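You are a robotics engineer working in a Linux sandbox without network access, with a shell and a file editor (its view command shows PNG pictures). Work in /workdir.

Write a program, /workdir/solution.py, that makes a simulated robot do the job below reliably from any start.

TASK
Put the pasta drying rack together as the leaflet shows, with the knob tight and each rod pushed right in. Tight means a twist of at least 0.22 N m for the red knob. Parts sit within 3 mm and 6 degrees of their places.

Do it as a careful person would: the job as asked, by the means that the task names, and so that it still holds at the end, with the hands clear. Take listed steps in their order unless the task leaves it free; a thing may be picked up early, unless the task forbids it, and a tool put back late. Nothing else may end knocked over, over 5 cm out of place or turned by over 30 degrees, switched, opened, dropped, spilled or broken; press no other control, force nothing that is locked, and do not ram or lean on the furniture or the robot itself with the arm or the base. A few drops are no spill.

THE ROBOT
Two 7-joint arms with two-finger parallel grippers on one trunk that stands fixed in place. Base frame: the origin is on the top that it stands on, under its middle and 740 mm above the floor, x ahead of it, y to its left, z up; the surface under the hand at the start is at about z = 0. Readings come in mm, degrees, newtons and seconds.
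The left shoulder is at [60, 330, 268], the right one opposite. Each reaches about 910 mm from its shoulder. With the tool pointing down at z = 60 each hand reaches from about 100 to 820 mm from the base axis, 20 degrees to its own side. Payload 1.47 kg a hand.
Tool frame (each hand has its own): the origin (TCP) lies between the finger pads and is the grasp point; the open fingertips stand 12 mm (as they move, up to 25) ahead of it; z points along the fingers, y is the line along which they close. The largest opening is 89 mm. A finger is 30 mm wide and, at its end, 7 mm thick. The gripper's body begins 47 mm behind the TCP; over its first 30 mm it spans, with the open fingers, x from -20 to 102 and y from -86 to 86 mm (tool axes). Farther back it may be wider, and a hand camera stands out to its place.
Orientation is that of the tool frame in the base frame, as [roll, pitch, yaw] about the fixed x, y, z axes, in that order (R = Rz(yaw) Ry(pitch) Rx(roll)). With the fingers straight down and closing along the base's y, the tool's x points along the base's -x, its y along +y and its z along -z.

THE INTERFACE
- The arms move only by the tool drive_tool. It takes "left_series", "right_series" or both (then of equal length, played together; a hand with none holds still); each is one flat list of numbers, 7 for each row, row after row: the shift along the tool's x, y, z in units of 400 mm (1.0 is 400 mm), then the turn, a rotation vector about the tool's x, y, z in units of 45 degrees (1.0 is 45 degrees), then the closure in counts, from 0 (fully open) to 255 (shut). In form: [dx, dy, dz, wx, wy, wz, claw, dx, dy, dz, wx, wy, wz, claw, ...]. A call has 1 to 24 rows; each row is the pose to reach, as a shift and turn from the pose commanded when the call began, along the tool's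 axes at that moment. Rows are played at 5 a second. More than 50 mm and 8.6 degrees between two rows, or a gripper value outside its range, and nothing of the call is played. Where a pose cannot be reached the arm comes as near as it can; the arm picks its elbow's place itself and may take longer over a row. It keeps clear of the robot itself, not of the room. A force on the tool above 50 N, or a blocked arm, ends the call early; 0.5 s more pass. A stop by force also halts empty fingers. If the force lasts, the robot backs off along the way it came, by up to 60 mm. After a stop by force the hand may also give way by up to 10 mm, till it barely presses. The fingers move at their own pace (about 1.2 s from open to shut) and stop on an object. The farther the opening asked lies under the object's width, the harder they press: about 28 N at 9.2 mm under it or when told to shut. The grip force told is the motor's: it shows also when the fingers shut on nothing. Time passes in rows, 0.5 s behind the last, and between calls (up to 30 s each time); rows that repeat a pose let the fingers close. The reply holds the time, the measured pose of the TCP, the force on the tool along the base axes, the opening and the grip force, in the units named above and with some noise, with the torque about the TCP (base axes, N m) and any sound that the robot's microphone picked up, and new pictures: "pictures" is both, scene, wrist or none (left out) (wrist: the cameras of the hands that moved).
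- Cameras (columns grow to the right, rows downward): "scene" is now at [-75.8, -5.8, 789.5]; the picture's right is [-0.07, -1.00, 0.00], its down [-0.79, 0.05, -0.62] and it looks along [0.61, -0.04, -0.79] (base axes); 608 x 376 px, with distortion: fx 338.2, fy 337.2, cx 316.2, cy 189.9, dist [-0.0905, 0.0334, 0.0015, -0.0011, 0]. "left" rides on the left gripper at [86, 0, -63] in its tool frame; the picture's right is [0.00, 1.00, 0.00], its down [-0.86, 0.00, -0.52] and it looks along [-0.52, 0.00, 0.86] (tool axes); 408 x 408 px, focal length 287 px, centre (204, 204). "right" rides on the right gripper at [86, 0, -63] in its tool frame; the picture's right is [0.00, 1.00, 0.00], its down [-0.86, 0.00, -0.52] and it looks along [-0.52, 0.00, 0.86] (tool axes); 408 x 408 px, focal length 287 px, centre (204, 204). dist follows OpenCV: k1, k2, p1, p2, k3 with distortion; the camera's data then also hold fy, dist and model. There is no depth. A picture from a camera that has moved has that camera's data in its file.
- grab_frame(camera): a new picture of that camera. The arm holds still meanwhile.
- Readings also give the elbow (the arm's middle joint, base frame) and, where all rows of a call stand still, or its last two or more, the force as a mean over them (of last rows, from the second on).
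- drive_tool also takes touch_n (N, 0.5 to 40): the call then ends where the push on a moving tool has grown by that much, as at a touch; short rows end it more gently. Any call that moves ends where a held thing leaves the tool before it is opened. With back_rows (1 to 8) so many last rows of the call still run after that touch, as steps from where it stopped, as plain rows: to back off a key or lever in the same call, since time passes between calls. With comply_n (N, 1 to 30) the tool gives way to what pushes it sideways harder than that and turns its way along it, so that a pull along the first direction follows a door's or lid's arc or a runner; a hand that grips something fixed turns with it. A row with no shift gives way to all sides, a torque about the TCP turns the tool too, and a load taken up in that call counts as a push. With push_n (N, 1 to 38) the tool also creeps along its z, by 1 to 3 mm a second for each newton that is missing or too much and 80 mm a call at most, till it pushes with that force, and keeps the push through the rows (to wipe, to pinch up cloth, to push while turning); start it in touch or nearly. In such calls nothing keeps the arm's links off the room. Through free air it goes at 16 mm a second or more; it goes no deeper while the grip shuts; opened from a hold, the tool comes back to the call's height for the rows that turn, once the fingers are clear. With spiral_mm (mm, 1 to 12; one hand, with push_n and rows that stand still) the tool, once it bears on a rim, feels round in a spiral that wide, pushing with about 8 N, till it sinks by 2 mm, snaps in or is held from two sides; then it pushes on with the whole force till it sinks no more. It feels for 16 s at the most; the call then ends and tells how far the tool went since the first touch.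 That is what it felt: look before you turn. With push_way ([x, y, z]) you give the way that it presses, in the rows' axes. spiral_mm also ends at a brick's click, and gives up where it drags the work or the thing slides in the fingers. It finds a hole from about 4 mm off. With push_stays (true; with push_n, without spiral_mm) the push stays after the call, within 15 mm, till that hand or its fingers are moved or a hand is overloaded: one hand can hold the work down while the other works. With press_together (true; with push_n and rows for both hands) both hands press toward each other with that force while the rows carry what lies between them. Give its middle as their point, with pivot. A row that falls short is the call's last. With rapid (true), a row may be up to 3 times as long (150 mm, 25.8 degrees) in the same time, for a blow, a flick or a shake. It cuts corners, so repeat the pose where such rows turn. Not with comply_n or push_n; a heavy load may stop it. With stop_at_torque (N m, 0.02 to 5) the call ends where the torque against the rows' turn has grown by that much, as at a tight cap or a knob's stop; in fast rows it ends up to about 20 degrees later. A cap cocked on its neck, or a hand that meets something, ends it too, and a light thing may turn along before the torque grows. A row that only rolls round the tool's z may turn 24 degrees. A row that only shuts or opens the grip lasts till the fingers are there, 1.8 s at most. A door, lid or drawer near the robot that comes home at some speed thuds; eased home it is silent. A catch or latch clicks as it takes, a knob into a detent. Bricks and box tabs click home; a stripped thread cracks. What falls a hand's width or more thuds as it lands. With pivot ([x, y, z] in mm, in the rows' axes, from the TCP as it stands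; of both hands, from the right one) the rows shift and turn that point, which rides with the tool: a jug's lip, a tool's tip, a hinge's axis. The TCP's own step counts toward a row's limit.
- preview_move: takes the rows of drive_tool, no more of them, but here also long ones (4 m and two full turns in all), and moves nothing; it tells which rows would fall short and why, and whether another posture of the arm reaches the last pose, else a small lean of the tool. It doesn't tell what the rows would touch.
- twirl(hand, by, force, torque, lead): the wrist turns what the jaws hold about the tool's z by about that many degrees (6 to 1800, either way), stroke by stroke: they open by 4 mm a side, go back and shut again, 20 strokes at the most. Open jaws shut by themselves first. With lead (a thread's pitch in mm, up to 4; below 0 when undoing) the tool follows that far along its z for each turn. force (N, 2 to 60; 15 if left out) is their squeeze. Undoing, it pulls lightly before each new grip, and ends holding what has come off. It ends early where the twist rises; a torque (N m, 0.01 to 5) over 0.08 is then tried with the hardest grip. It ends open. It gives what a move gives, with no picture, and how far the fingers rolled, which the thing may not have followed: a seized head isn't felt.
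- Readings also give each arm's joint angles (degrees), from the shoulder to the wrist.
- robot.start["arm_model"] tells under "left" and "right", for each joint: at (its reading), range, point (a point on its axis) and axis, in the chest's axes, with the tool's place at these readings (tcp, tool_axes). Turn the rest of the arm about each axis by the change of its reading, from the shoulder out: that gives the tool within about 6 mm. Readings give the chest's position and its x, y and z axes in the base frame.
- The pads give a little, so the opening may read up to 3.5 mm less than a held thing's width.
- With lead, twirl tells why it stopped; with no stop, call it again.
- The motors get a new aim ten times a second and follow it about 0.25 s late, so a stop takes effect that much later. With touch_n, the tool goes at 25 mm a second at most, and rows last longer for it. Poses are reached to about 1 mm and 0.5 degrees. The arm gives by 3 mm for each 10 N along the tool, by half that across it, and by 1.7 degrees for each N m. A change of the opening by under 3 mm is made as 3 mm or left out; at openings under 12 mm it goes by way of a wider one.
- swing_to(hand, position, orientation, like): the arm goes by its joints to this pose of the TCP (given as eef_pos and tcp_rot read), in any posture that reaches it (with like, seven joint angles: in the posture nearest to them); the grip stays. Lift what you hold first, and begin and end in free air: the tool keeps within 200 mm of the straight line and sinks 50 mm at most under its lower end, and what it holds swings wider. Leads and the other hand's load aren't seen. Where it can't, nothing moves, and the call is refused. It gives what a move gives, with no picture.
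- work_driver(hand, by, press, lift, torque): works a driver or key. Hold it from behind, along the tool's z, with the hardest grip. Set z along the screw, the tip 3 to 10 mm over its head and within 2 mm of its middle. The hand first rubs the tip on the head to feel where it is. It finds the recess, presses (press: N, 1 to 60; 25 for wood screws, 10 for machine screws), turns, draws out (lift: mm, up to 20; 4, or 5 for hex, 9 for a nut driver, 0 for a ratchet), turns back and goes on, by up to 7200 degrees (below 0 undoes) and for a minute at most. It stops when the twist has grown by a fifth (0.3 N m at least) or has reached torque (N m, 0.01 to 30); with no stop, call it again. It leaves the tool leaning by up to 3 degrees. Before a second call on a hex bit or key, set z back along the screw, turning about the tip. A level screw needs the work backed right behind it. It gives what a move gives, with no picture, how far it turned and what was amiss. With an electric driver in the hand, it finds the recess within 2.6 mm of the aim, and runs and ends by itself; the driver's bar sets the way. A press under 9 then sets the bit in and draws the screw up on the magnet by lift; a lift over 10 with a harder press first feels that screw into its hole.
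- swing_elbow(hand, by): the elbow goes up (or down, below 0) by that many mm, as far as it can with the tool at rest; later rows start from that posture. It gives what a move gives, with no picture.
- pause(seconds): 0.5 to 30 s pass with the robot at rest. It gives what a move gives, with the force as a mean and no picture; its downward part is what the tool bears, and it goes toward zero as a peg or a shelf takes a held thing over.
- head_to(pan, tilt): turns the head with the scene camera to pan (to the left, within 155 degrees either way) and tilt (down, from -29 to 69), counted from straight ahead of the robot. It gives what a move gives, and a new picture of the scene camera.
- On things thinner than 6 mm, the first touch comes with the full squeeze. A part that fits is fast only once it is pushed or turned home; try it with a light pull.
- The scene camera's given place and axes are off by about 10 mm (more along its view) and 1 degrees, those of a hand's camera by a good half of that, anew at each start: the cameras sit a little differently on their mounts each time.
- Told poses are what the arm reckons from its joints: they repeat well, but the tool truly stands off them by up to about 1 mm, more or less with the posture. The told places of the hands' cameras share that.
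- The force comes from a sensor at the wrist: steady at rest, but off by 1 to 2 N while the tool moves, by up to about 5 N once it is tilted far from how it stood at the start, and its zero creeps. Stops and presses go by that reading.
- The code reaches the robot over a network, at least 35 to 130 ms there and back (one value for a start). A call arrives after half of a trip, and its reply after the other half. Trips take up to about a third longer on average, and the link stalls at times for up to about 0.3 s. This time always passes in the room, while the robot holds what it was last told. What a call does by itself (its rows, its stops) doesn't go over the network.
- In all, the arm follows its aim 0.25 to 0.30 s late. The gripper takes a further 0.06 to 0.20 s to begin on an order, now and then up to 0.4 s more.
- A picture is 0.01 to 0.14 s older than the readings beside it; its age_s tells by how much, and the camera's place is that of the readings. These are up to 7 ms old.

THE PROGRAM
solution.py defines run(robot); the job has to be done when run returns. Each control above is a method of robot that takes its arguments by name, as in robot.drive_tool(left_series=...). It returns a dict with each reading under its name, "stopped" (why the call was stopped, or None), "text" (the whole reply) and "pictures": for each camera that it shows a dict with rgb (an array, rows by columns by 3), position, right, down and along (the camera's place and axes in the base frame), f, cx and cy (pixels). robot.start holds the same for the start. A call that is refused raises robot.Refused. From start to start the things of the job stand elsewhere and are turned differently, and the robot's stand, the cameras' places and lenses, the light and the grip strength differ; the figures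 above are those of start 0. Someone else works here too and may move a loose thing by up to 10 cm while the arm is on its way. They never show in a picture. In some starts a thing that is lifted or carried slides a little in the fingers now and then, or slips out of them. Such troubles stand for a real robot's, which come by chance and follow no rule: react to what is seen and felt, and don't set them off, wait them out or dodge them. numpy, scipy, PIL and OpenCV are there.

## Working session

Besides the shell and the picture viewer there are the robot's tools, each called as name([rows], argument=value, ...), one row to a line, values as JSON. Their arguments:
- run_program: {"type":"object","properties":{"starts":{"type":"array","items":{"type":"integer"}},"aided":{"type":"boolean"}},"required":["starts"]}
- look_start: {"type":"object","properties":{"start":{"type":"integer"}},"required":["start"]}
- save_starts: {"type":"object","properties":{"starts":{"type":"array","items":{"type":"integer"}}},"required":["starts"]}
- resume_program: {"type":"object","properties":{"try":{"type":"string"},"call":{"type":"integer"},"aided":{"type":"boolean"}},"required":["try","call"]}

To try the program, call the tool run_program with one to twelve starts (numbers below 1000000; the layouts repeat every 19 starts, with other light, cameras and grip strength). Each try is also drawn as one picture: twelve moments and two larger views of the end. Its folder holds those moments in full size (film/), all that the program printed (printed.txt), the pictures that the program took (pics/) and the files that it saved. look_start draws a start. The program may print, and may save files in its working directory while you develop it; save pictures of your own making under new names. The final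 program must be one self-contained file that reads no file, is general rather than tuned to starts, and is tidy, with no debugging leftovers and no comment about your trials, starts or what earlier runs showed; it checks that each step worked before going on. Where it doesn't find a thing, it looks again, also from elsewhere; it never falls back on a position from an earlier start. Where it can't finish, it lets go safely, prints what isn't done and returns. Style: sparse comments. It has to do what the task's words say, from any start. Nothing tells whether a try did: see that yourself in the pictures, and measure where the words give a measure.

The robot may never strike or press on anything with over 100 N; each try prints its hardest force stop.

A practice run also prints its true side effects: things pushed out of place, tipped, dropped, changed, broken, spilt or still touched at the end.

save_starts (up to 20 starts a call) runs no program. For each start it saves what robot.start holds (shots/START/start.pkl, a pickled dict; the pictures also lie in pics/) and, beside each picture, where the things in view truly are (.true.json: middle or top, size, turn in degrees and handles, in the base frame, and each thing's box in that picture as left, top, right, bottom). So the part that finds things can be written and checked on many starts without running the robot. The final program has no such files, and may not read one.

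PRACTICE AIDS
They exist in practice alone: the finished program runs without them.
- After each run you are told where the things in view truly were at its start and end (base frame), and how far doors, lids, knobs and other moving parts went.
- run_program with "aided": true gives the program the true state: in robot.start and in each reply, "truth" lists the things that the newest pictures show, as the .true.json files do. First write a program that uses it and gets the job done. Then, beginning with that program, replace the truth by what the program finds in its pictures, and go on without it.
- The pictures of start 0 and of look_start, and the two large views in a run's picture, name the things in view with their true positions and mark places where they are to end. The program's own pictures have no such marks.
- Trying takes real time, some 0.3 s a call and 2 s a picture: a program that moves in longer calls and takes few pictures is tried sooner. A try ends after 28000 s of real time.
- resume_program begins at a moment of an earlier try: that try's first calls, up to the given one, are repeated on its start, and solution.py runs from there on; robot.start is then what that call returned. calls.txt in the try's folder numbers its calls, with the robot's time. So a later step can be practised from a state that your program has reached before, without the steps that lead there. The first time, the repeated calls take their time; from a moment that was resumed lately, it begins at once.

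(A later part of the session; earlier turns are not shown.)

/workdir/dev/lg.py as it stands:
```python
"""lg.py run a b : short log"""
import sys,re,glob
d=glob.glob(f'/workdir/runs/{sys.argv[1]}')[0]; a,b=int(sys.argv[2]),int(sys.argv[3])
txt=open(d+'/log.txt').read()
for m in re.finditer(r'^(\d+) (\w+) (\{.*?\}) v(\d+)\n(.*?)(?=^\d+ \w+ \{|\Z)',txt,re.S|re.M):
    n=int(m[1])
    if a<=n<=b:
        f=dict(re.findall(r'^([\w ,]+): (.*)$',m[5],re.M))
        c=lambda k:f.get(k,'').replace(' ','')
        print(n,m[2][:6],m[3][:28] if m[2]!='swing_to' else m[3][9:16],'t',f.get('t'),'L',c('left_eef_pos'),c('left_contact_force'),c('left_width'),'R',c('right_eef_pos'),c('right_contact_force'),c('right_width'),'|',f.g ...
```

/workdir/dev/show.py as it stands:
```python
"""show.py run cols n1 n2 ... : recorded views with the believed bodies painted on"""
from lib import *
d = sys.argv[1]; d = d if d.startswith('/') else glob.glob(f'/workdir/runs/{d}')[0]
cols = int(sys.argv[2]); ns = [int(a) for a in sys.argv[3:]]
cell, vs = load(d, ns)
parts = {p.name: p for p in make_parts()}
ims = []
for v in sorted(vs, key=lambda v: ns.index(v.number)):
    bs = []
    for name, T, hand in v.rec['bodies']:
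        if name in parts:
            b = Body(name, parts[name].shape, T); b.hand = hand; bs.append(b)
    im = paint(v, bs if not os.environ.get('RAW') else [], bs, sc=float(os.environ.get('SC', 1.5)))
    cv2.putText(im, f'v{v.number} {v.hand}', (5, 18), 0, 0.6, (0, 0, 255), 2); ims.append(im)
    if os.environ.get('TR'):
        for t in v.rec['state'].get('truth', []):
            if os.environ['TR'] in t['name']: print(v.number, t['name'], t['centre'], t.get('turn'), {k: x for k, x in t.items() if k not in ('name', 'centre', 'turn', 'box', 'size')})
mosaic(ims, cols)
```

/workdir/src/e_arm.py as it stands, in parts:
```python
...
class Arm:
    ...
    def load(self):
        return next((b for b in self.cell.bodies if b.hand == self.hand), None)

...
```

```bash
cd /workdir/runs && grep -n "" 035_start22/notes.txt | sed -n '/== 5 /,/== 6 /p' | cut -c1-220 | grep -v "find collar"; echo; grep -n "" 035_start27/notes.txt | sed -n '/== 3 /,/== 4 /p' | cut -c1-220; echo; grep -B4 -A6 "MISHAP.*rod 7" 035_start19/notes.txt | cut -c1-240;  echo; grep -B4 -A6 "MISHAP.*rod 4" 035_start24/notes.txt | cut -c1-240
```

```text
52:[136 v42] == 5 fitting the collar t=254 real=519 cpu=75 rss=257
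53:[141 v43] take collar: right cost 4.1 w34 tilt 0 seen 0.83 [ 0.15  0.08 -0.19 -0.19  0.04  0.09]
54:[146 v44]  width 34.0 in hand 0.65 0.60 [-0.45 -0.47  0.16  0.2   0.13  0.05]
55:[152 v44]  watch (250, 340, 70, 0) blur 0.24
56:[154 v46]  width 34.0 in hand 0.62 0.57 [-0.06 -0.15  0.03  0.16  0.22 -0.26]
57:[154 v46]    0.68/593: notc 0.84 arch 0.80 post 0.59 pale 0.66 coll 0.62 [ 0.28  0.25 -0.39  0.2   0.07  0.8 ] [-0.09 -0.06  0.22  0.02 -0.04 -0.09]
58:[157 v48]    0.68/588: notc 0.82 arch 0.80 post 0.58 pale 0.66 coll 0.67 [ 0.08  0.01  0.03 -0.02  0.01  0.44] [-0.12 -0.04  0.04  0.15 -0.19  0.35]
59:[163 v48]  down True [ 0.76  1.13 50.35  0.27  0.03  0.1 ] [-0.5 -0.2 -0.3]
60:[167 v50]    0.62/520: notc 0.84 arch 0.80 post 0.38 pale 0.66 coll 0.20 [-0.17 -0.19  0.12  0.13 -0.   -0.2 ] [-0.25 -0.11  0.2   0.25 -0.44 -0.01]
61:[167 v50] MISHAP Failed('the collar is not where it should be') | None | lower_on < fit_part < build
62:[167 v50] == 5 fitting the collar t=301 real=606 cpu=84 rss=257
63:[174 v52]    0.68/791: notc 0.80 arch 0.74 post 0.54 pale 0.69 [ 0.09 -0.46  0.02  0.04 -0.28 -0.41]
64:[174 v52] collar on the rack 0.58 [ -0.92  -0.15  48.86 -13.53  -3.18 -17.45]
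74:[219 v71] take collar: left cost 2.5 w34 tilt 14 seen 0.47 [ 1.3   0.58 -0.38  0.4   0.11  1.11]
75:[219 v71] MISHAP Failed('the collar is not where it should be') | None | take < lower_on < fit_part < build
76:[219 v71] == 5 fitting the collar t=428 real=808 cpu=120 rss=273
77:[224 v73]    0.65/796: notc 0.81 arch 0.67 post 0.52 pale 0.66 [-0.13  0.36 -0.1   0.07  0.13 -0.36]
78:[224 v73] collar on the rack 0.71 [  0.32   0.64  47.29 -15.55  -0.52   1.22]
79:[227 v74] take collar: left cost 2.5 w34 tilt 15 seen 0.80 [ 0.1  -1.98  0.2  -0.74  0.29 -0.34]
80:[232 v75]  width 33.6 in hand 0.67 0.62 [-0.38  0.19 -0.72 -0.42 -0.53 -0.14]
81:[238 v75]  watch (180, 80, 70, 180) blur 0.19
82:[240 v77]  width 33.6 in hand 0.64 0.59 [ 0.54 -0.22  0.19  0.58 -0.65 -0.24]
83:[240 v77]    0.67/547: notc 0.76 arch 0.66 post 0.66 pale 0.64 coll 0.61 [ 0.24 -0.05 -0.01 -0.26  0.13 -1.33] [ 0.44 -0.09 -0.34  0.09  0.42  0.09]
84:[243 v79]    0.68/538: notc 0.77 arch 0.63 post 0.67 pale 0.65 coll 0.66 [-0.11  0.12 -0.29  0.08 -0.01 -0.04] [ 0.11  0.03 -0.31  0.1  -0.08  0.06]
85:[251 v79]  down False [-0.17  0.24  0.53  0.14 -0.24  0.13] [ 0.1 -0.2  0.1]
86:[255 v81]    0.69/473: notc 0.75 arch 0.62 post 0.67 pale 0.68 coll 0.71 [ 0.11 -0.11  0.35 -0.   -0.09 -0.43] [ 0.05 -0.17  0.22 -0.6   1.17  0.29]
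87:[255 v81]  off [ -0.07   0.26   0.02   1.36   0.54 -89.87]
88:[255 v81] == 6 fitting the dark hub t=496 real=934 cpu=137 rss=273

30:[77 v26] == 3 fitting the post t=153 real=304 cpu=49 rss=248
31:[80 v27] take post: right cost 2.0 w15.2 tilt 35 seen 0.75 [ 1.52  1.04 -0.2   0.08 -0.01  0.22]
32:[85 v28]  width 16.0 in hand 0.68 0.62 [ 2.34  0.56  0.33 -0.15  0.53 -0.17]
33:[90 v28]  watch (180, 300, 30, 180) blur 0.65
34:[92 v30]  width 16.0 in hand 0.64 0.58 [-0.32 -1.35 -0.65  0.28 -0.18  0.2 ]
35:[92 v30]    0.85/230: notc 0.86 arch 0.83 post 0.63 [-0.16 -0.4  -0.01  0.42 -0.13 -0.06] [-0.11 -0.26 -0.04  0.08 -0.02  0.03]
36:[95 v32]  width 16.0 in hand 0.64 0.60 [-0.24  0.49 -0.14 -0.07 -0.03 -0.09]
37:[95 v32]    0.81/221: notc 0.87 arch 0.72 post 0.63 [-0.27 -0.02  0.14 -0.03 -0.03 -0.08] [-0.03 -0.03  0.07 -0.04 -0.02  0.  ]
38:[102 v32]  down True [0.24 1.22 2.19 0.34 0.04 0.21] [-0.9 -0.1 -0.4]
39:[106 v34]    0.80/273: notc 0.84 arch 0.76 post 0.73 [ 0.29  0.28  0.15  0.    0.01 -0.01] [-0.39  1.48  2.98  0.53  0.44  0.49]
40:[106 v34]  off [ 1.33 -0.36  2.83 -0.07 -0.67  0.5 ]
41:[106 v34] MISHAP Failed('the post is not where it should be') | None | fit_part < build
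42:[106 v34] == 3 fitting the post t=196 real=380 cpu=59 rss=248
43:[112 v36]    0.67/464: notc 0.73 arch 0.64 [ 0.48 -0.03 -0.14  0.02  0.01  0.03]
44:[112 v36] post on the rack 0.76 [ 0.26  0.07  0.06 -0.15  0.03 -2.93]
45:[112 v36]  off [-0.13 -0.23  0.06  0.13  0.09 -2.93]
46:[112 v36] == 4 fitting the pale hub t=209 real=401 cpu=63 rss=248

[561 v165]  width 9.6 in hand 0.77 0.72 [-0.12  0.05  0.42 -0.04  0.04 -0.01]
[561 v165]    0.74/760: notc 0.79 arch 0.81 post 0.70 pale 0.68 dark 0.81 coll 0.00 wash 0.68 knob 0.57 rod  0.76 [ 0.06  0.07 -0.12 -0.01 -0.   -0.15] [ 0.22 -0.04 -0.41  0.03 -0.01  0.01]
[565 v165]  in True [0.23 0.59 0.03] [-0.3 -1.3 -1. ]
[569 v167]    0.71/650: notc 0.78 arch 0.76 post 0.72 pale 0.68 dark 0.79 coll 0.23 wash 0.69 knob 0.44 rod  0.37 [ 0.26 -0.71 -0.04  0.12  0.05 -0.57] [-1.09  0.21  0.64 -0.   -0.78  0.5 ]
[571 v167] MISHAP Failed('the rod 7 is not where it should be') | None | insert < fit_rod < build
[571 v167] == 16 putting in rod 7 t=1169 real=2705 cpu=264 rss=254
[576 v169]    0.74/983: notc 0.87 arch 0.78 post 0.67 pale 0.81 dark 0.70 coll 0.67 wash 0.78 knob 0.54 [-0.24  0.46  0.47 -0.09 -0.11  0.07]
[576 v169] rod 7 on the rack 0.74 [-0.45 -2.48 -0.9  -0.14 -0.12  2.5 ]
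[576 v169]  sits [ 3.17  2.48  0.39 -2.5   2.12  0.09]
[576 v169] == 17 putting in rod 8 t=1174 real=2712 cpu=267 rss=254
[579 v170] take rod 8: left cost 1.6 w10 tilt 0 seen 0.89 [-1.59 -0.85 -0.04 -0.09  0.02 -0.08]

[430 v122]    0.70/815: notc 0.80 arch 0.68 post 0.70 pale 0.73 dark 0.71 coll 0.66 wash 0.68 knob 0.62 rod  0.74 [-0.33  0.06  0.52  0.3   0.02 -1.42] [ 0.26 -0.32 -0.53  0.22 -0.02  0.29]
[433 v124]    0.70/797: notc 0.81 arch 0.65 post 0.70 pale 0.73 dark 0.71 coll 0.67 wash 0.66 knob 0.60 rod  0.73 [-0.19 -0.15  0.06  0.01 -0.02  0.25] [ 0.06 -0.01 -0.17  0.06 -0.03 -0.07]
[440 v124]  in True [0.04 0.19 3.09] [ 0.   0.4 -0.8]
[444 v126]    0.67/519: notc 0.69 arch 0.70 post 0.49 pale 0.71 dark 0.70 coll 0.58 wash 0.64 knob 0.61 rod  0.40 [-0.62  0.87  0.14 -0.    0.11  0.24] [-0.07  0.51 -0.08 -0.26 -0.27  1.79]
[446 v126] MISHAP Failed('the rod 4 is not where it should be') | None | insert < fit_rod < build
[446 v126] == 13 putting in rod 4 t=942 real=2166 cpu=172 rss=247
[452 v128]    0.70/1071: notc 0.82 arch 0.74 post 0.65 pale 0.63 dark 0.73 coll 0.58 wash 0.66 knob 0.57 [-0.47  0.07 -0.21 -0.08 -0.01 -0.12]
[452 v128] rod 4 on the rack 0.84 [ 2.48 -4.69 -1.45  0.61  0.79 -1.8 ]
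[452 v128]  sits [ 3.72 -1.79  4.95  1.8   2.99 -0.05]
[452 v128] == 14 putting in rod 5 t=952 real=2180 cpu=174 rss=247
[455 v129] take rod 5: left cost 1.4 w10 tilt 0 seen 0.79 [ 0.46  0.13  0.06 -0.04 -0.02  0.06]
```

```bash
cd /workdir/dev && TR=collar SC=1.2 python3 show.py 035_start22 3 48 49 50 51 70 71 && cp /tmp/s.png /tmp/s1.png && TR=post SC=1.2 python3 show.py 035_start27 3 32 33 && cp /tmp/s.png /tmp/s2.png && python3 - <<'E'
import cv2,numpy as np
a,b=cv2.imread('/tmp/s1.png'),cv2.imread('/tmp/s2.png'); cv2.imwrite('/tmp/s.png',np.vstack([a,b]))
E
```

```text
48 red collar [484.0, 36.0, 255.0] None {'yaw': -133.0, 'tilt': 16, 'foot_top_z': [241.0, 270.0]}
49 red collar [484.0, 36.0, 255.0] None {'yaw': -133.0, 'tilt': 16, 'foot_top_z': [241.0, 270.0]}
50 red collar [484.0, 36.0, 255.0] None {'yaw': -133.0, 'tilt': 16, 'foot_top_z': [241.0, 270.0]}
51 red collar [484.0, 36.0, 255.0] None {'yaw': -133.0, 'tilt': 16, 'foot_top_z': [241.0, 270.0]}
70 red collar [484.0, 36.0, 255.0] None {'yaw': -133.0, 'tilt': 16, 'foot_top_z': [241.0, 270.0]}
71 red collar [484.0, 36.0, 255.0] None {'yaw': -133.0, 'tilt': 16, 'foot_top_z': [241.0, 270.0]}
32 rack post [521.0, -80.0, 135.0] None {'yaw': 135.0, 'tilt': 0, 'foot_top_z': [1.0, 268.0]}
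33 rack post [521.0, -80.0, 135.0] None {'yaw': 135.0, 'tilt': 0, 'foot_top_z': [1.0, 268.0]}
```

View /tmp/s.png

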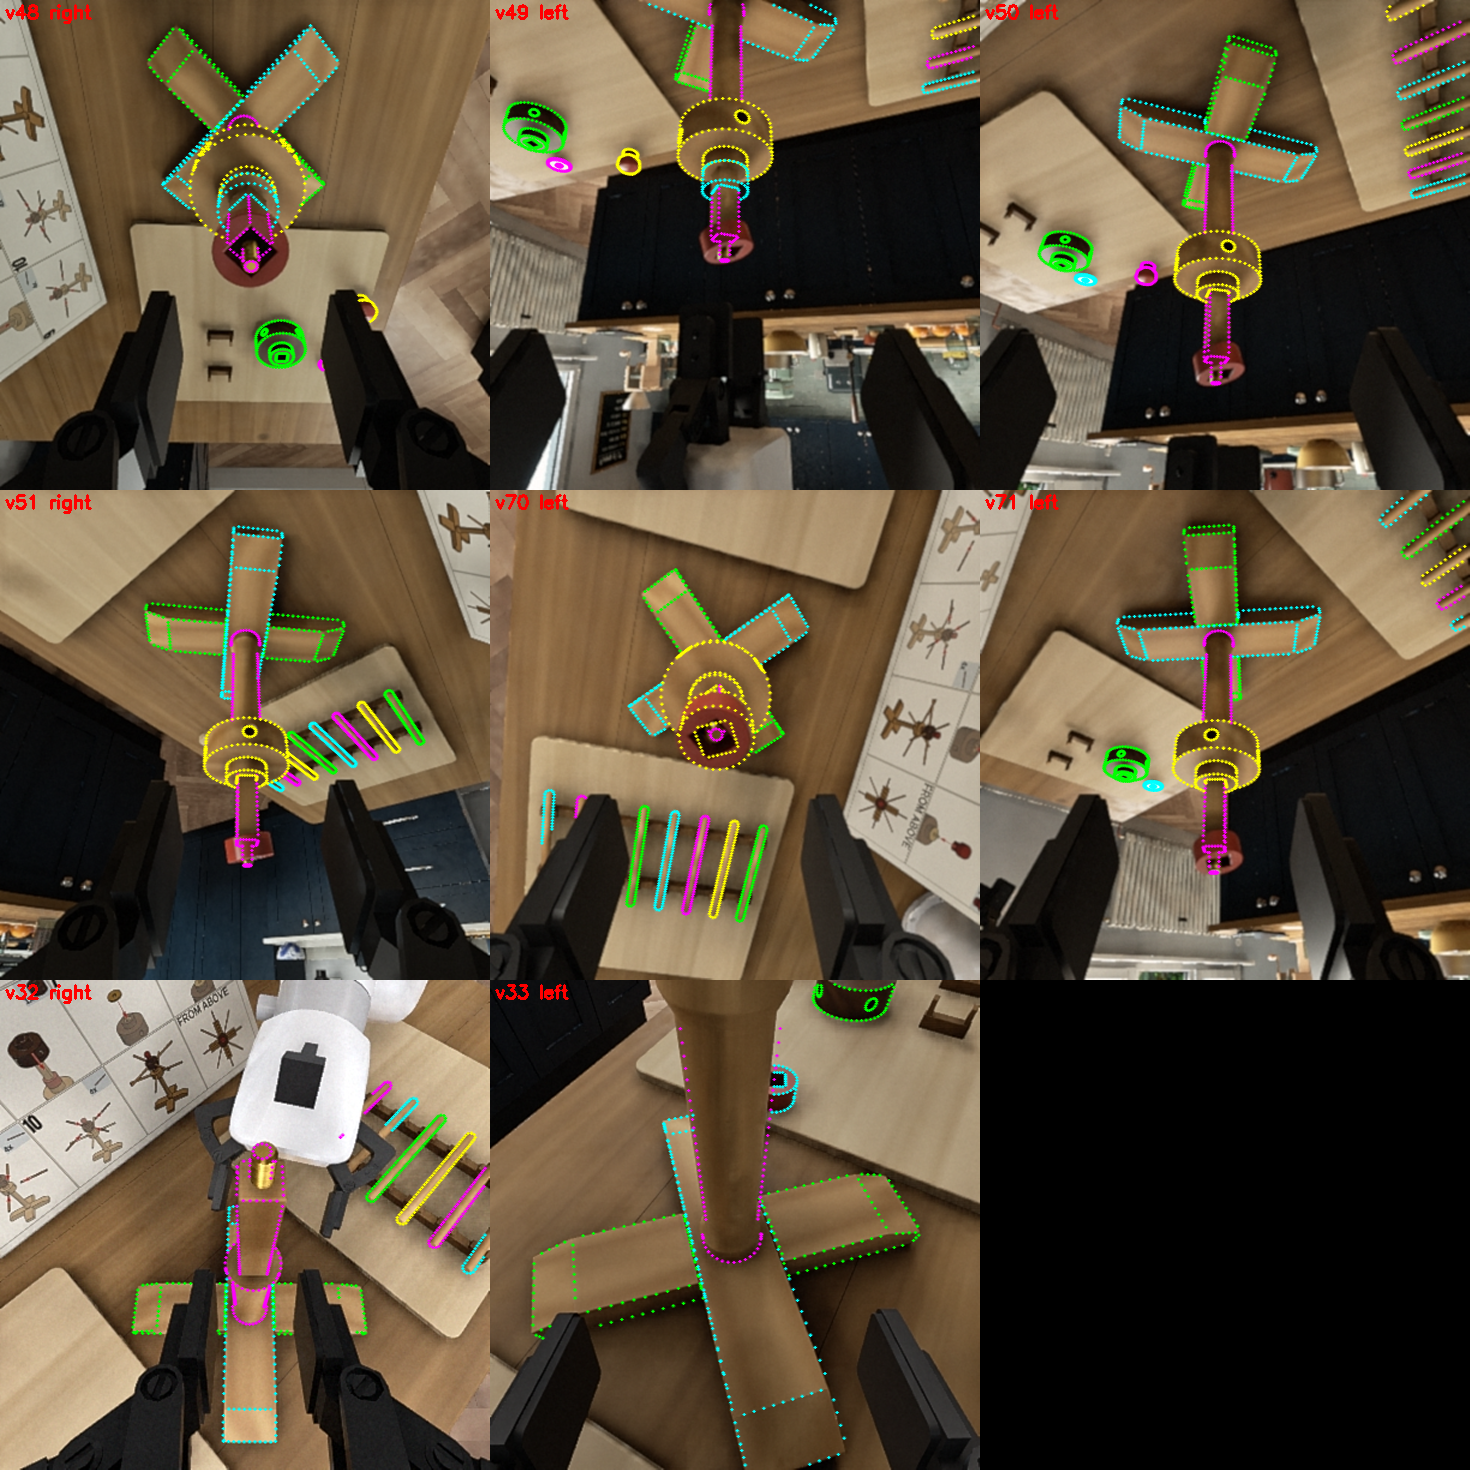

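```bash
cd /workdir/dev && TR=rod SC=1.8 python3 show.py 035_start25 3 188 189 191 | grep -v "17[0-9].0\]\|22[0-9].0\]"; grep -h " down " ../runs/03[45]*/notes.txt | grep -v put | awk '{print $4, $5,$6,$7,$8}' | tr -d '[]' | awk '{printf "%s %s | ", $1, $4} NR%7==0 {print ""}'; echo; grep -h " in True\| in False" ../runs/03[45]*/notes.txt | tr -d '[]' | awk '{printf "%s ", $7}'
```

```text
188 drying rod [622.0, -47.0, 11.0] None {'yaw': -20.0, 'tilt': 85, 'foot_top_z': [-1.0, 24.0]}
189 drying rod [622.0, -47.0, 11.0] None {'yaw': -20.0, 'tilt': 85, 'foot_top_z': [-1.0, 24.0]}
191 drying rod [622.0, -47.0, 11.0] None {'yaw': -20.0, 'tilt': 85, 'foot_top_z': [-1.0, 24.0]}
False 0.45 | False 0.07 | False -0.8 | True 0.43 | True 2.81 | False 10.97 | False 0.65 | 
True 0.78 | False 2.65 | True 7.76 | True 0.6 | False -0.98 | False 10.58 | False 0.23 | 
False 1.22 | False 2.65 | True 7.79 | True 0.63 | True 2.32 | False 9.93 | False 0.81 | 
False 0.1 | False 4.18 | True 7.91 | False 0.65 | False -0.3 | False 11.17 | True 50.29 | 
False 0.7 | False 2.33 | True 7.3 | True 0.42 | True 1.36 | False 10.9 | True 50.35 | 
False 0.53 | False 0.93 | False 3.1 | True 7.14 | True 0.53 | True 0.24 | False 11.23 | 
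False 0.72 | False 0.31 | True 5.05 | True 8.07 | True 0.43 | True 1.41 | False 10.24 | 
False 0.79 | False 0.65 | False 2.24 | True 6.88 | False 0.8 | True 1.69 | False 10.15 | 
False 0.51 | False -0.01 | False 3.29 | True 7.47 | True 0.55 | True 2.19 | False 10.52 | 
False 0.93 | False 0.07 | True 8.39 | True 7.57 | 
-0.57 -0.65 -0.3 -0.39 -0.29 -0.71 -0.32 0.43 -0.07 -2.18 -0.27 -0.07 0.12 -1.1 0.25 -0.83 0.56 -0.07 0.26 -0.58 0.18 1.25 0.03 -0.29 0.46 -0.31 -1.23 -0.52 9.59 -0.47 0. -0.6 -0.56 -0.37 0.05 -0.64 -0.51 -0.4 -1.21 -0.38 0.54 0.2 0.34 -1.12 -0.48 -0.47 0.17 0.02 0.25 -0.72 -0.41 -0.82 3.09 -1.38 -0.66 -0.17 -0.91 -0.17 -0.16 2.05 -9.59 0.97 9.74 1.88 -0.97 0.37 -0.21 0.53 0.08 -0.46 -0.22 -0.41 -0.79 
```

View /tmp/s.png

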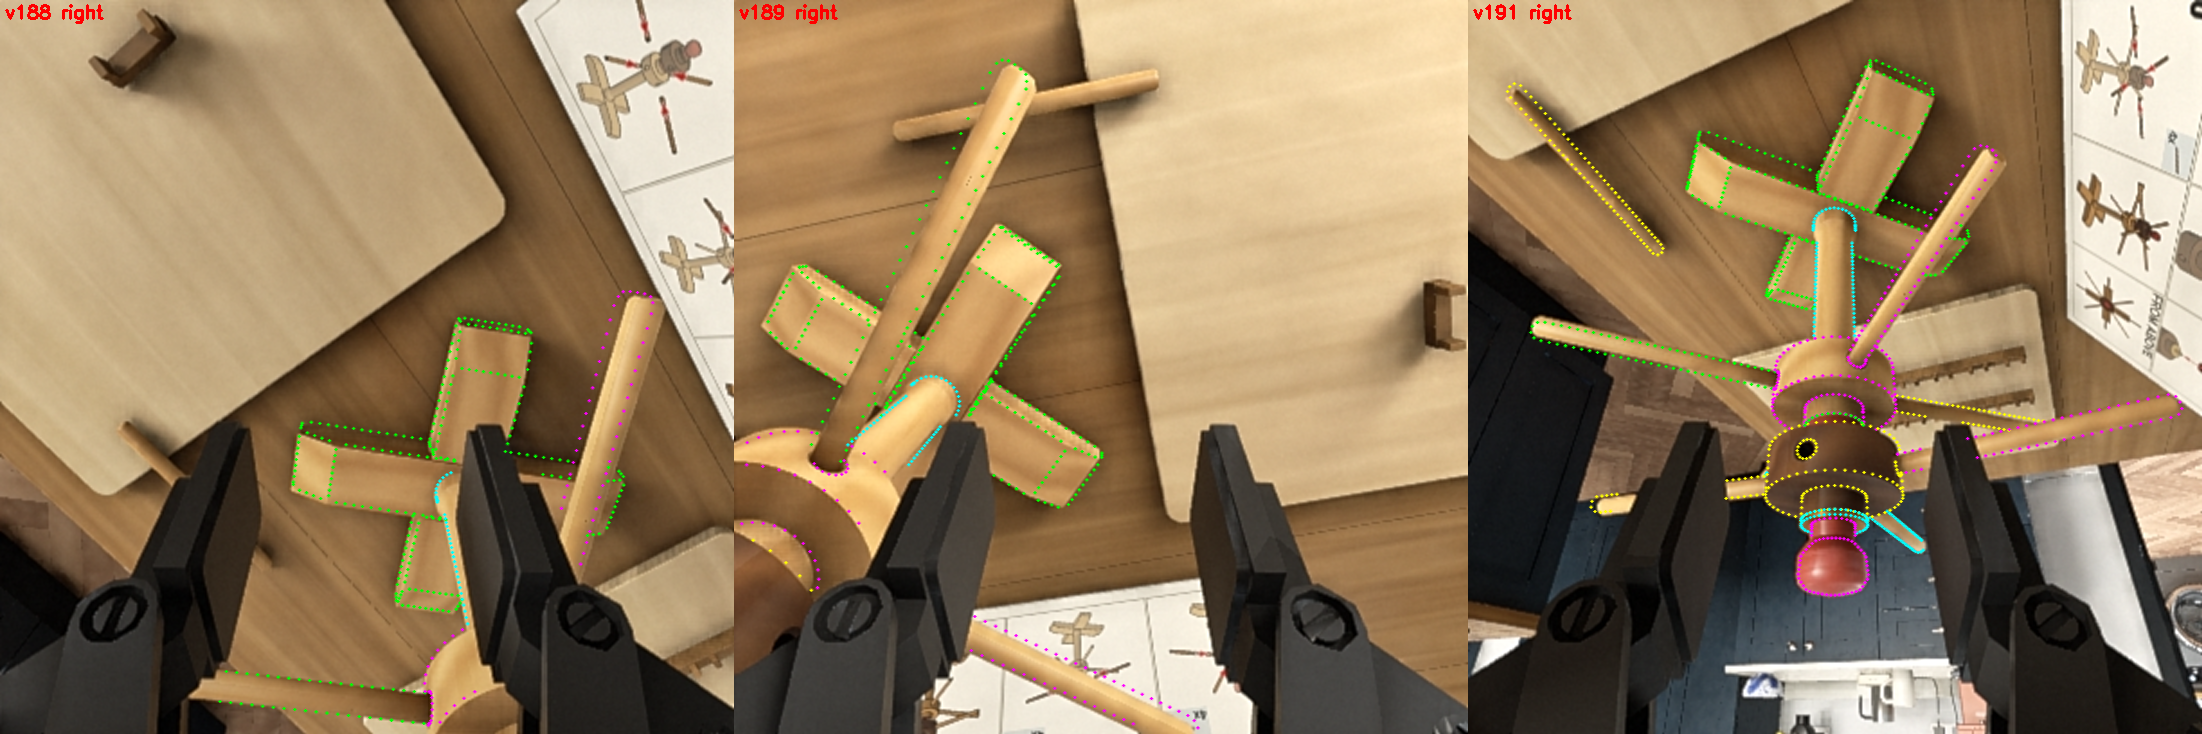

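```bash
cd /workdir && python3 dev/lg.py 035_start22 154 165 | cut -c1-200; grep -l "down True \[.* 50.29" runs/03[45]*/notes.txt; grep -B7 -A6 "down True \[.* 50.29" runs/035*/notes.txt runs/034*/notes.txt | cut -c1-250
```

```text
154 grab_f {'camera': 'left'} t None L    R    |  
155 drive_ {} t 289.7 L [363.7,78.3,347.6] [0.4,-0.2,-0.4] 88.8 R [483.8,36.2,302.0] [-0.2,0.1,-0.3] 34.0 |  
156 grab_f {'camera': 'right'} t None L    R    |  
157 grab_f {'camera': 'left'} t None L    R    |  
158 drive_ {} t 291.2 L [363.7,78.3,347.6] [0.2,-0.2,-0.5] 88.8 R [484.3,36.5,284.3] [-0.2,0.3,-0.1] 34.0 |  
159 drive_ {} t 292.2 L [363.7,78.3,347.6] [0.3,-0.4,-0.2] 88.8 R [484.0,36.8,283.0] [-0.3,-0.1,-0.3] 34.0 |  
160 drive_ {} t 293.3 L [363.7,78.3,347.6] [0.2,-0.2,-0.4] 88.8 R [484.2,35.7,282.8] [-0.1,0.1,-0.4] 34.0 |  
161 drive_ {} t 294.3 L [363.7,78.3,347.6] [0.3,-0.2,-0.3] 88.8 R [484.2,36.4,283.5] [-0.2,-0.2,-0.2] 34.0 |  
162 drive_ {'touch_n': 3} t 295.9 L [363.7,78.3,347.6] [0.3,-0.2,-0.4] 88.8 R [484.1,36.7,278.1] [-0.2,0.1,-0.6] 34.0 |  
163 drive_ {'touch_n': 4} t 297.1 L [363.7,78.3,347.6] [0.3,-0.2,-0.3] 88.8 R [485.0,37.3,277.7] [-0.5,-0.2,-0.3] 34.0 |  
164 drive_ {} t 298.5 L [363.7,78.3,347.6] [0.2,-0.1,-0.3] 88.8 R [483.8,36.3,277.7] [-0.3,0.1,-0.5] 48.0 |  
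165 drive_ {'touch_n': 8} t 301.1 L [363.7,78.3,347.6] [0.3,-0.2,-0.3] 88.8 R [483.4,36.3,327.0] [-0.1,-0.1,-0.3] 48.0 |  
runs/035_start20/notes.txt
runs/035_start20/notes.txt-[169 v55] == 5 fitting the collar t=316 real=614 cpu=87 rss=255
runs/035_start20/notes.txt-[175 v56] take collar: right cost 4.0 w34 tilt 1 seen 0.76 [-0.63 -0.32  0.24 -0.24 -0.32  0.08]
runs/035_start20/notes.txt-[180 v57]  width 33.5 in hand 0.61 0.56 [-0.67 -0.96 -0.21  0.66 -0.74 -0.03]
runs/035_start20/notes.txt-[185 v57]  watch (180, 220, 85, 0) blur 0.20
runs/035_start20/notes.txt-[187 v59]  width 33.5 in hand 0.64 0.60 [ 0.97 -0.29 -0.8   0.08  0.26  1.14]
runs/035_start20/notes.txt-[187 v59]    0.72/448: notc 0.85 arch 0.79 post 0.61 pale 0.74 coll 0.64 [ 0.28 -0.16 -0.49 -0.14 -0.22 -0.04] [ 0.23 -0.09 -0.13  0.06  0.06  0.58]
runs/035_start20/notes.txt-[190 v61]    0.72/448: notc 0.81 arch 0.80 post 0.64 pale 0.72 coll 0.61 [-0.16  0.2   0.26  0.01  0.08  0.23] [ 0.08 -0.08  0.08  0.1   0.1   0.12]
runs/035_start20/notes.txt:[197 v61]  down True [ 0.73  0.33 50.29  0.29 -0.11  0.05] [-0.3  0.1  0.4]
runs/035_start20/notes.txt-[201 v63]    0.74/383: notc 0.83 arch 0.77 post 0.67 pale 0.75 coll 0.76 [-0.   -0.16  0.18  0.02  0.05  0.29] [ 0.23 -0.33  0.27  0.2  -1.29 -0.36]
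runs/035_start20/notes.txt-[201 v63]  off [ -0.14   0.03   0.03  -1.5   -0.26 -90.54]
runs/035_start20/notes.txt-[201 v63] == 6 fitting the dark hub t=361 real=697 cpu=95 rss=255
runs/035_start20/notes.txt-[205 v64] take dark hub: right cost 2.9 w34 tilt 1 seen 0.82 [-0.74  0.65  0.4  -0.19 -0.33  0.38]
runs/035_start20/notes.txt-[210 v65]  width 34.0 in hand 0.69 0.65 [-0.03 -0.35 -0.32 -0.02 -0.11  0.55]
runs/035_start20/notes.txt-[215 v65]  watch (180, 220, 85, 0) blur 0.24
```

View /workdir/runs/035_start24/film.png

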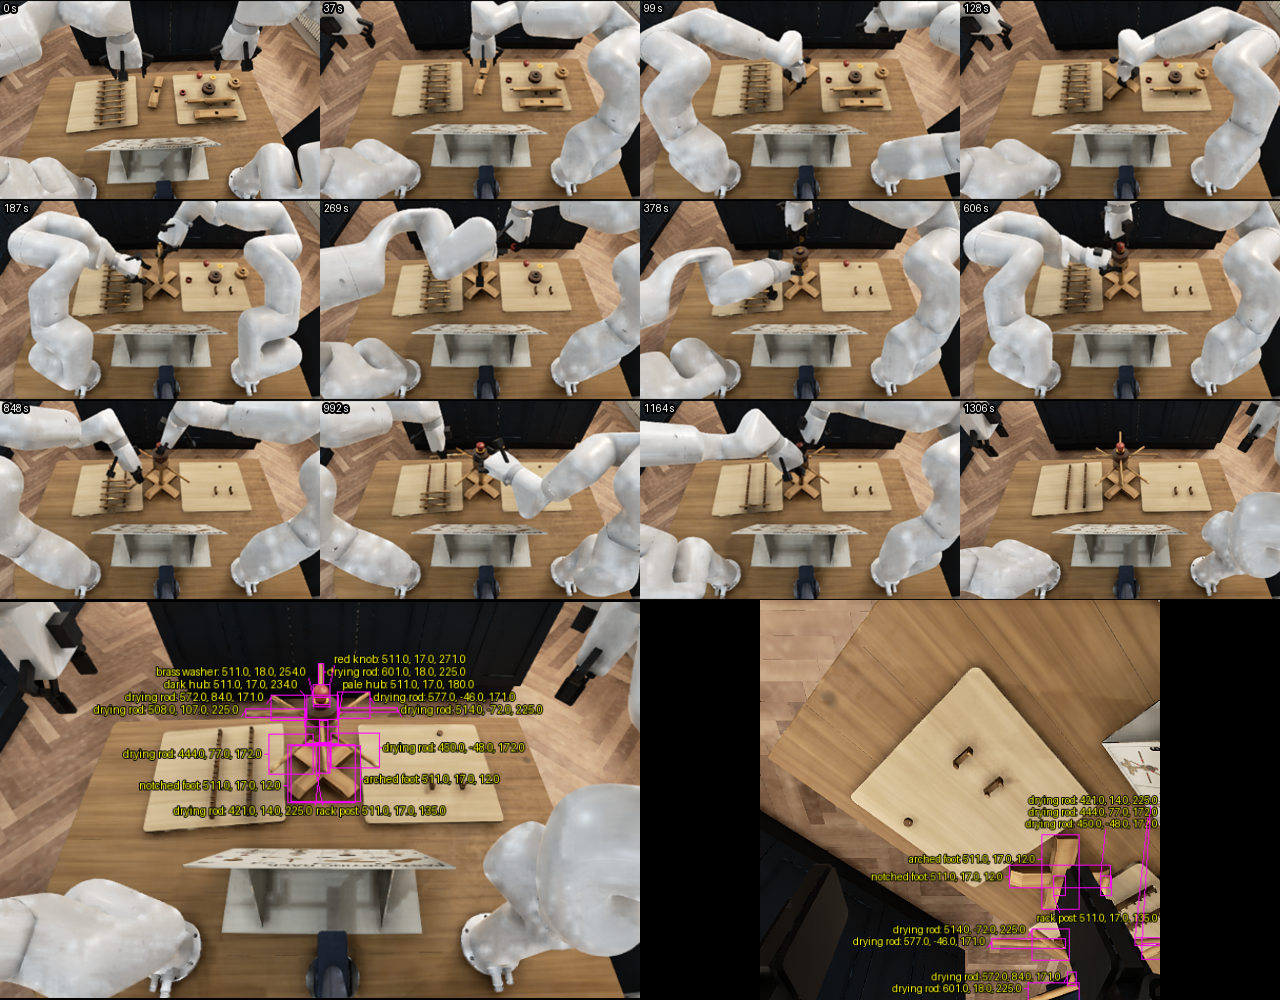

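```bash
cd /workdir && ls runs/035_start24 | grep -v "^v[0-9]\|^cp_"; ls runs/035_start24/film; python3 - <<'E'
import pickle,glob
r=pickle.load(open(sorted(glob.glob('/workdir/runs/035_start24/v*.pkl'))[-1],'rb'))
for t in r['state']['truth']: print(t)
E
```

```text
calls.txt
film
film.png
log.txt
notes.txt
pics
printed.txt
solution.py
00_0s.png
01_37s.png
02_99s.png
03_128s.png
04_187s.png
05_269s.png
06_378s.png
07_606s.png
08_848s.png
09_992s.png
10_1164s.png
11_1306s.png
{'name': 'notched foot', 'centre': [511.0, 17.0, 12.0], 'size': [220.0, 44.0, 24.0], 'yaw': -43.0, 'tilt': 0, 'foot_top_z': [0.0, 24.0]}
{'name': 'arched foot', 'centre': [511.0, 17.0, 12.0], 'size': [220.0, 44.0, 24.0], 'yaw': -134.0, 'tilt': 0, 'foot_top_z': [0.0, 24.0]}
{'name': 'rack post', 'centre': [511.0, 17.0, 135.0], 'size': [32.0, 32.0, 267.0], 'yaw': 136.0, 'tilt': 0, 'foot_top_z': [1.0, 268.0]}
{'name': 'pale hub', 'centre': [511.0, 17.0, 180.0], 'size': [72.0, 72.0, 38.0], 'yaw': 47.0, 'tilt': 0, 'foot_top_z': [161.0, 199.0]}
{'name': 'drying rod', 'centre': [572.0, 84.0, 171.0], 'size': [10.0, 10.0, 150.0], 'yaw': -51.0, 'tilt': 92, 'foot_top_z': [162.0, 181.0]}
{'name': 'drying rod', 'centre': [450.0, -48.0, 172.0], 'size': [10.0, 10.0, 150.0], 'yaw': -41.0, 'tilt': 92, 'foot_top_z': [162.0, 182.0]}
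{'name': 'drying rod', 'centre': [444.0, 77.0, 172.0], 'size': [10.0, 10.0, 150.0], 'yaw': -129.0, 'tilt': 88, 'foot_top_z': [162.0, 181.0]}
{'name': 'drying rod', 'centre': [577.0, -46.0, 171.0], 'size': [10.0, 10.0, 150.0], 'yaw': -137.0, 'tilt': 92, 'foot_top_z': [161.0, 182.0]}
{'name': 'red collar', 'centre': [511.0, 17.0, 207.0], 'size': [34.0, 34.0, 16.0], 'yaw': 137.0, 'tilt': 0, 'foot_top_z': [199.0, 215.0]}
{'name': 'dark hub', 'centre': [511.0, 17.0, 234.0], 'size': [72.0, 72.0, 38.0], 'yaw': 137.0, 'tilt': 0, 'foot_top_z': [215.0, 253.0]}
{'name': 'drying rod', 'centre': [508.0, 107.0, 225.0], 'size': [10.0, 10.0, 150.0], 'yaw': -6.0, 'tilt': 92, 'foot_top_z': [217.0, 234.0]}
{'name': 'drying rod', 'centre': [514.0, -72.0, 225.0], 'size': [10.0, 10.0, 150.0], 'yaw': 4.0, 'tilt': 92, 'foot_top_z': [215.0, 235.0]}
{'name': 'drying rod', 'centre': [421.0, 14.0, 225.0], 'size': [10.0, 10.0, 150.0], 'yaw': -85.0, 'tilt': 88, 'foot_top_z': [215.0, 235.0]}
{'name': 'drying rod', 'centre': [601.0, 18.0, 225.0], 'size': [10.0, 10.0, 150.0], 'yaw': -92.0, 'tilt': 92, 'foot_top_z': [216.0, 235.0]}
{'name': 'brass washer', 'centre': [511.0, 18.0, 254.0], 'size': [34.0, 32.0, 2.0], 'yaw': 137.0, 'tilt': 0, 'foot_top_z': [253.0, 255.0]}
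{'name': 'red knob', 'centre': [511.0, 17.0, 271.0], 'size': [34.0, 34.0, 32.0], 'yaw': -52.0, 'tilt': 0, 'foot_top_z': [255.0, 287.0]}
```

```bash
cd /workdir; wc -l src/*.py
```

```text
    90 src/a_geom.py
   282 src/b_shapes.py
   363 src/c_vision.py
    85 src/d_chain.py
   355 src/e_arm.py
    98 src/f_parts.py
    71 src/g_grasp.py
   175 src/h_survey.py
   258 src/i_handle.py
   297 src/j_build.py
    10 src/z_run.py
  2084 total
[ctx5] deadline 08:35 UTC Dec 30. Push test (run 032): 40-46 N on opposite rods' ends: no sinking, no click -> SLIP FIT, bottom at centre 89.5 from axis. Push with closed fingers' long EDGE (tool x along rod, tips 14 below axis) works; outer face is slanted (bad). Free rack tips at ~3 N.
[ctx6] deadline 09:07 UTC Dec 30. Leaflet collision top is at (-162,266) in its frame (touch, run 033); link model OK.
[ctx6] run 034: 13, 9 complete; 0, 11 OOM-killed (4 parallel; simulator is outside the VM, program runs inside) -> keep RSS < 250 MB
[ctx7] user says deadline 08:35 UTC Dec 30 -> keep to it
```

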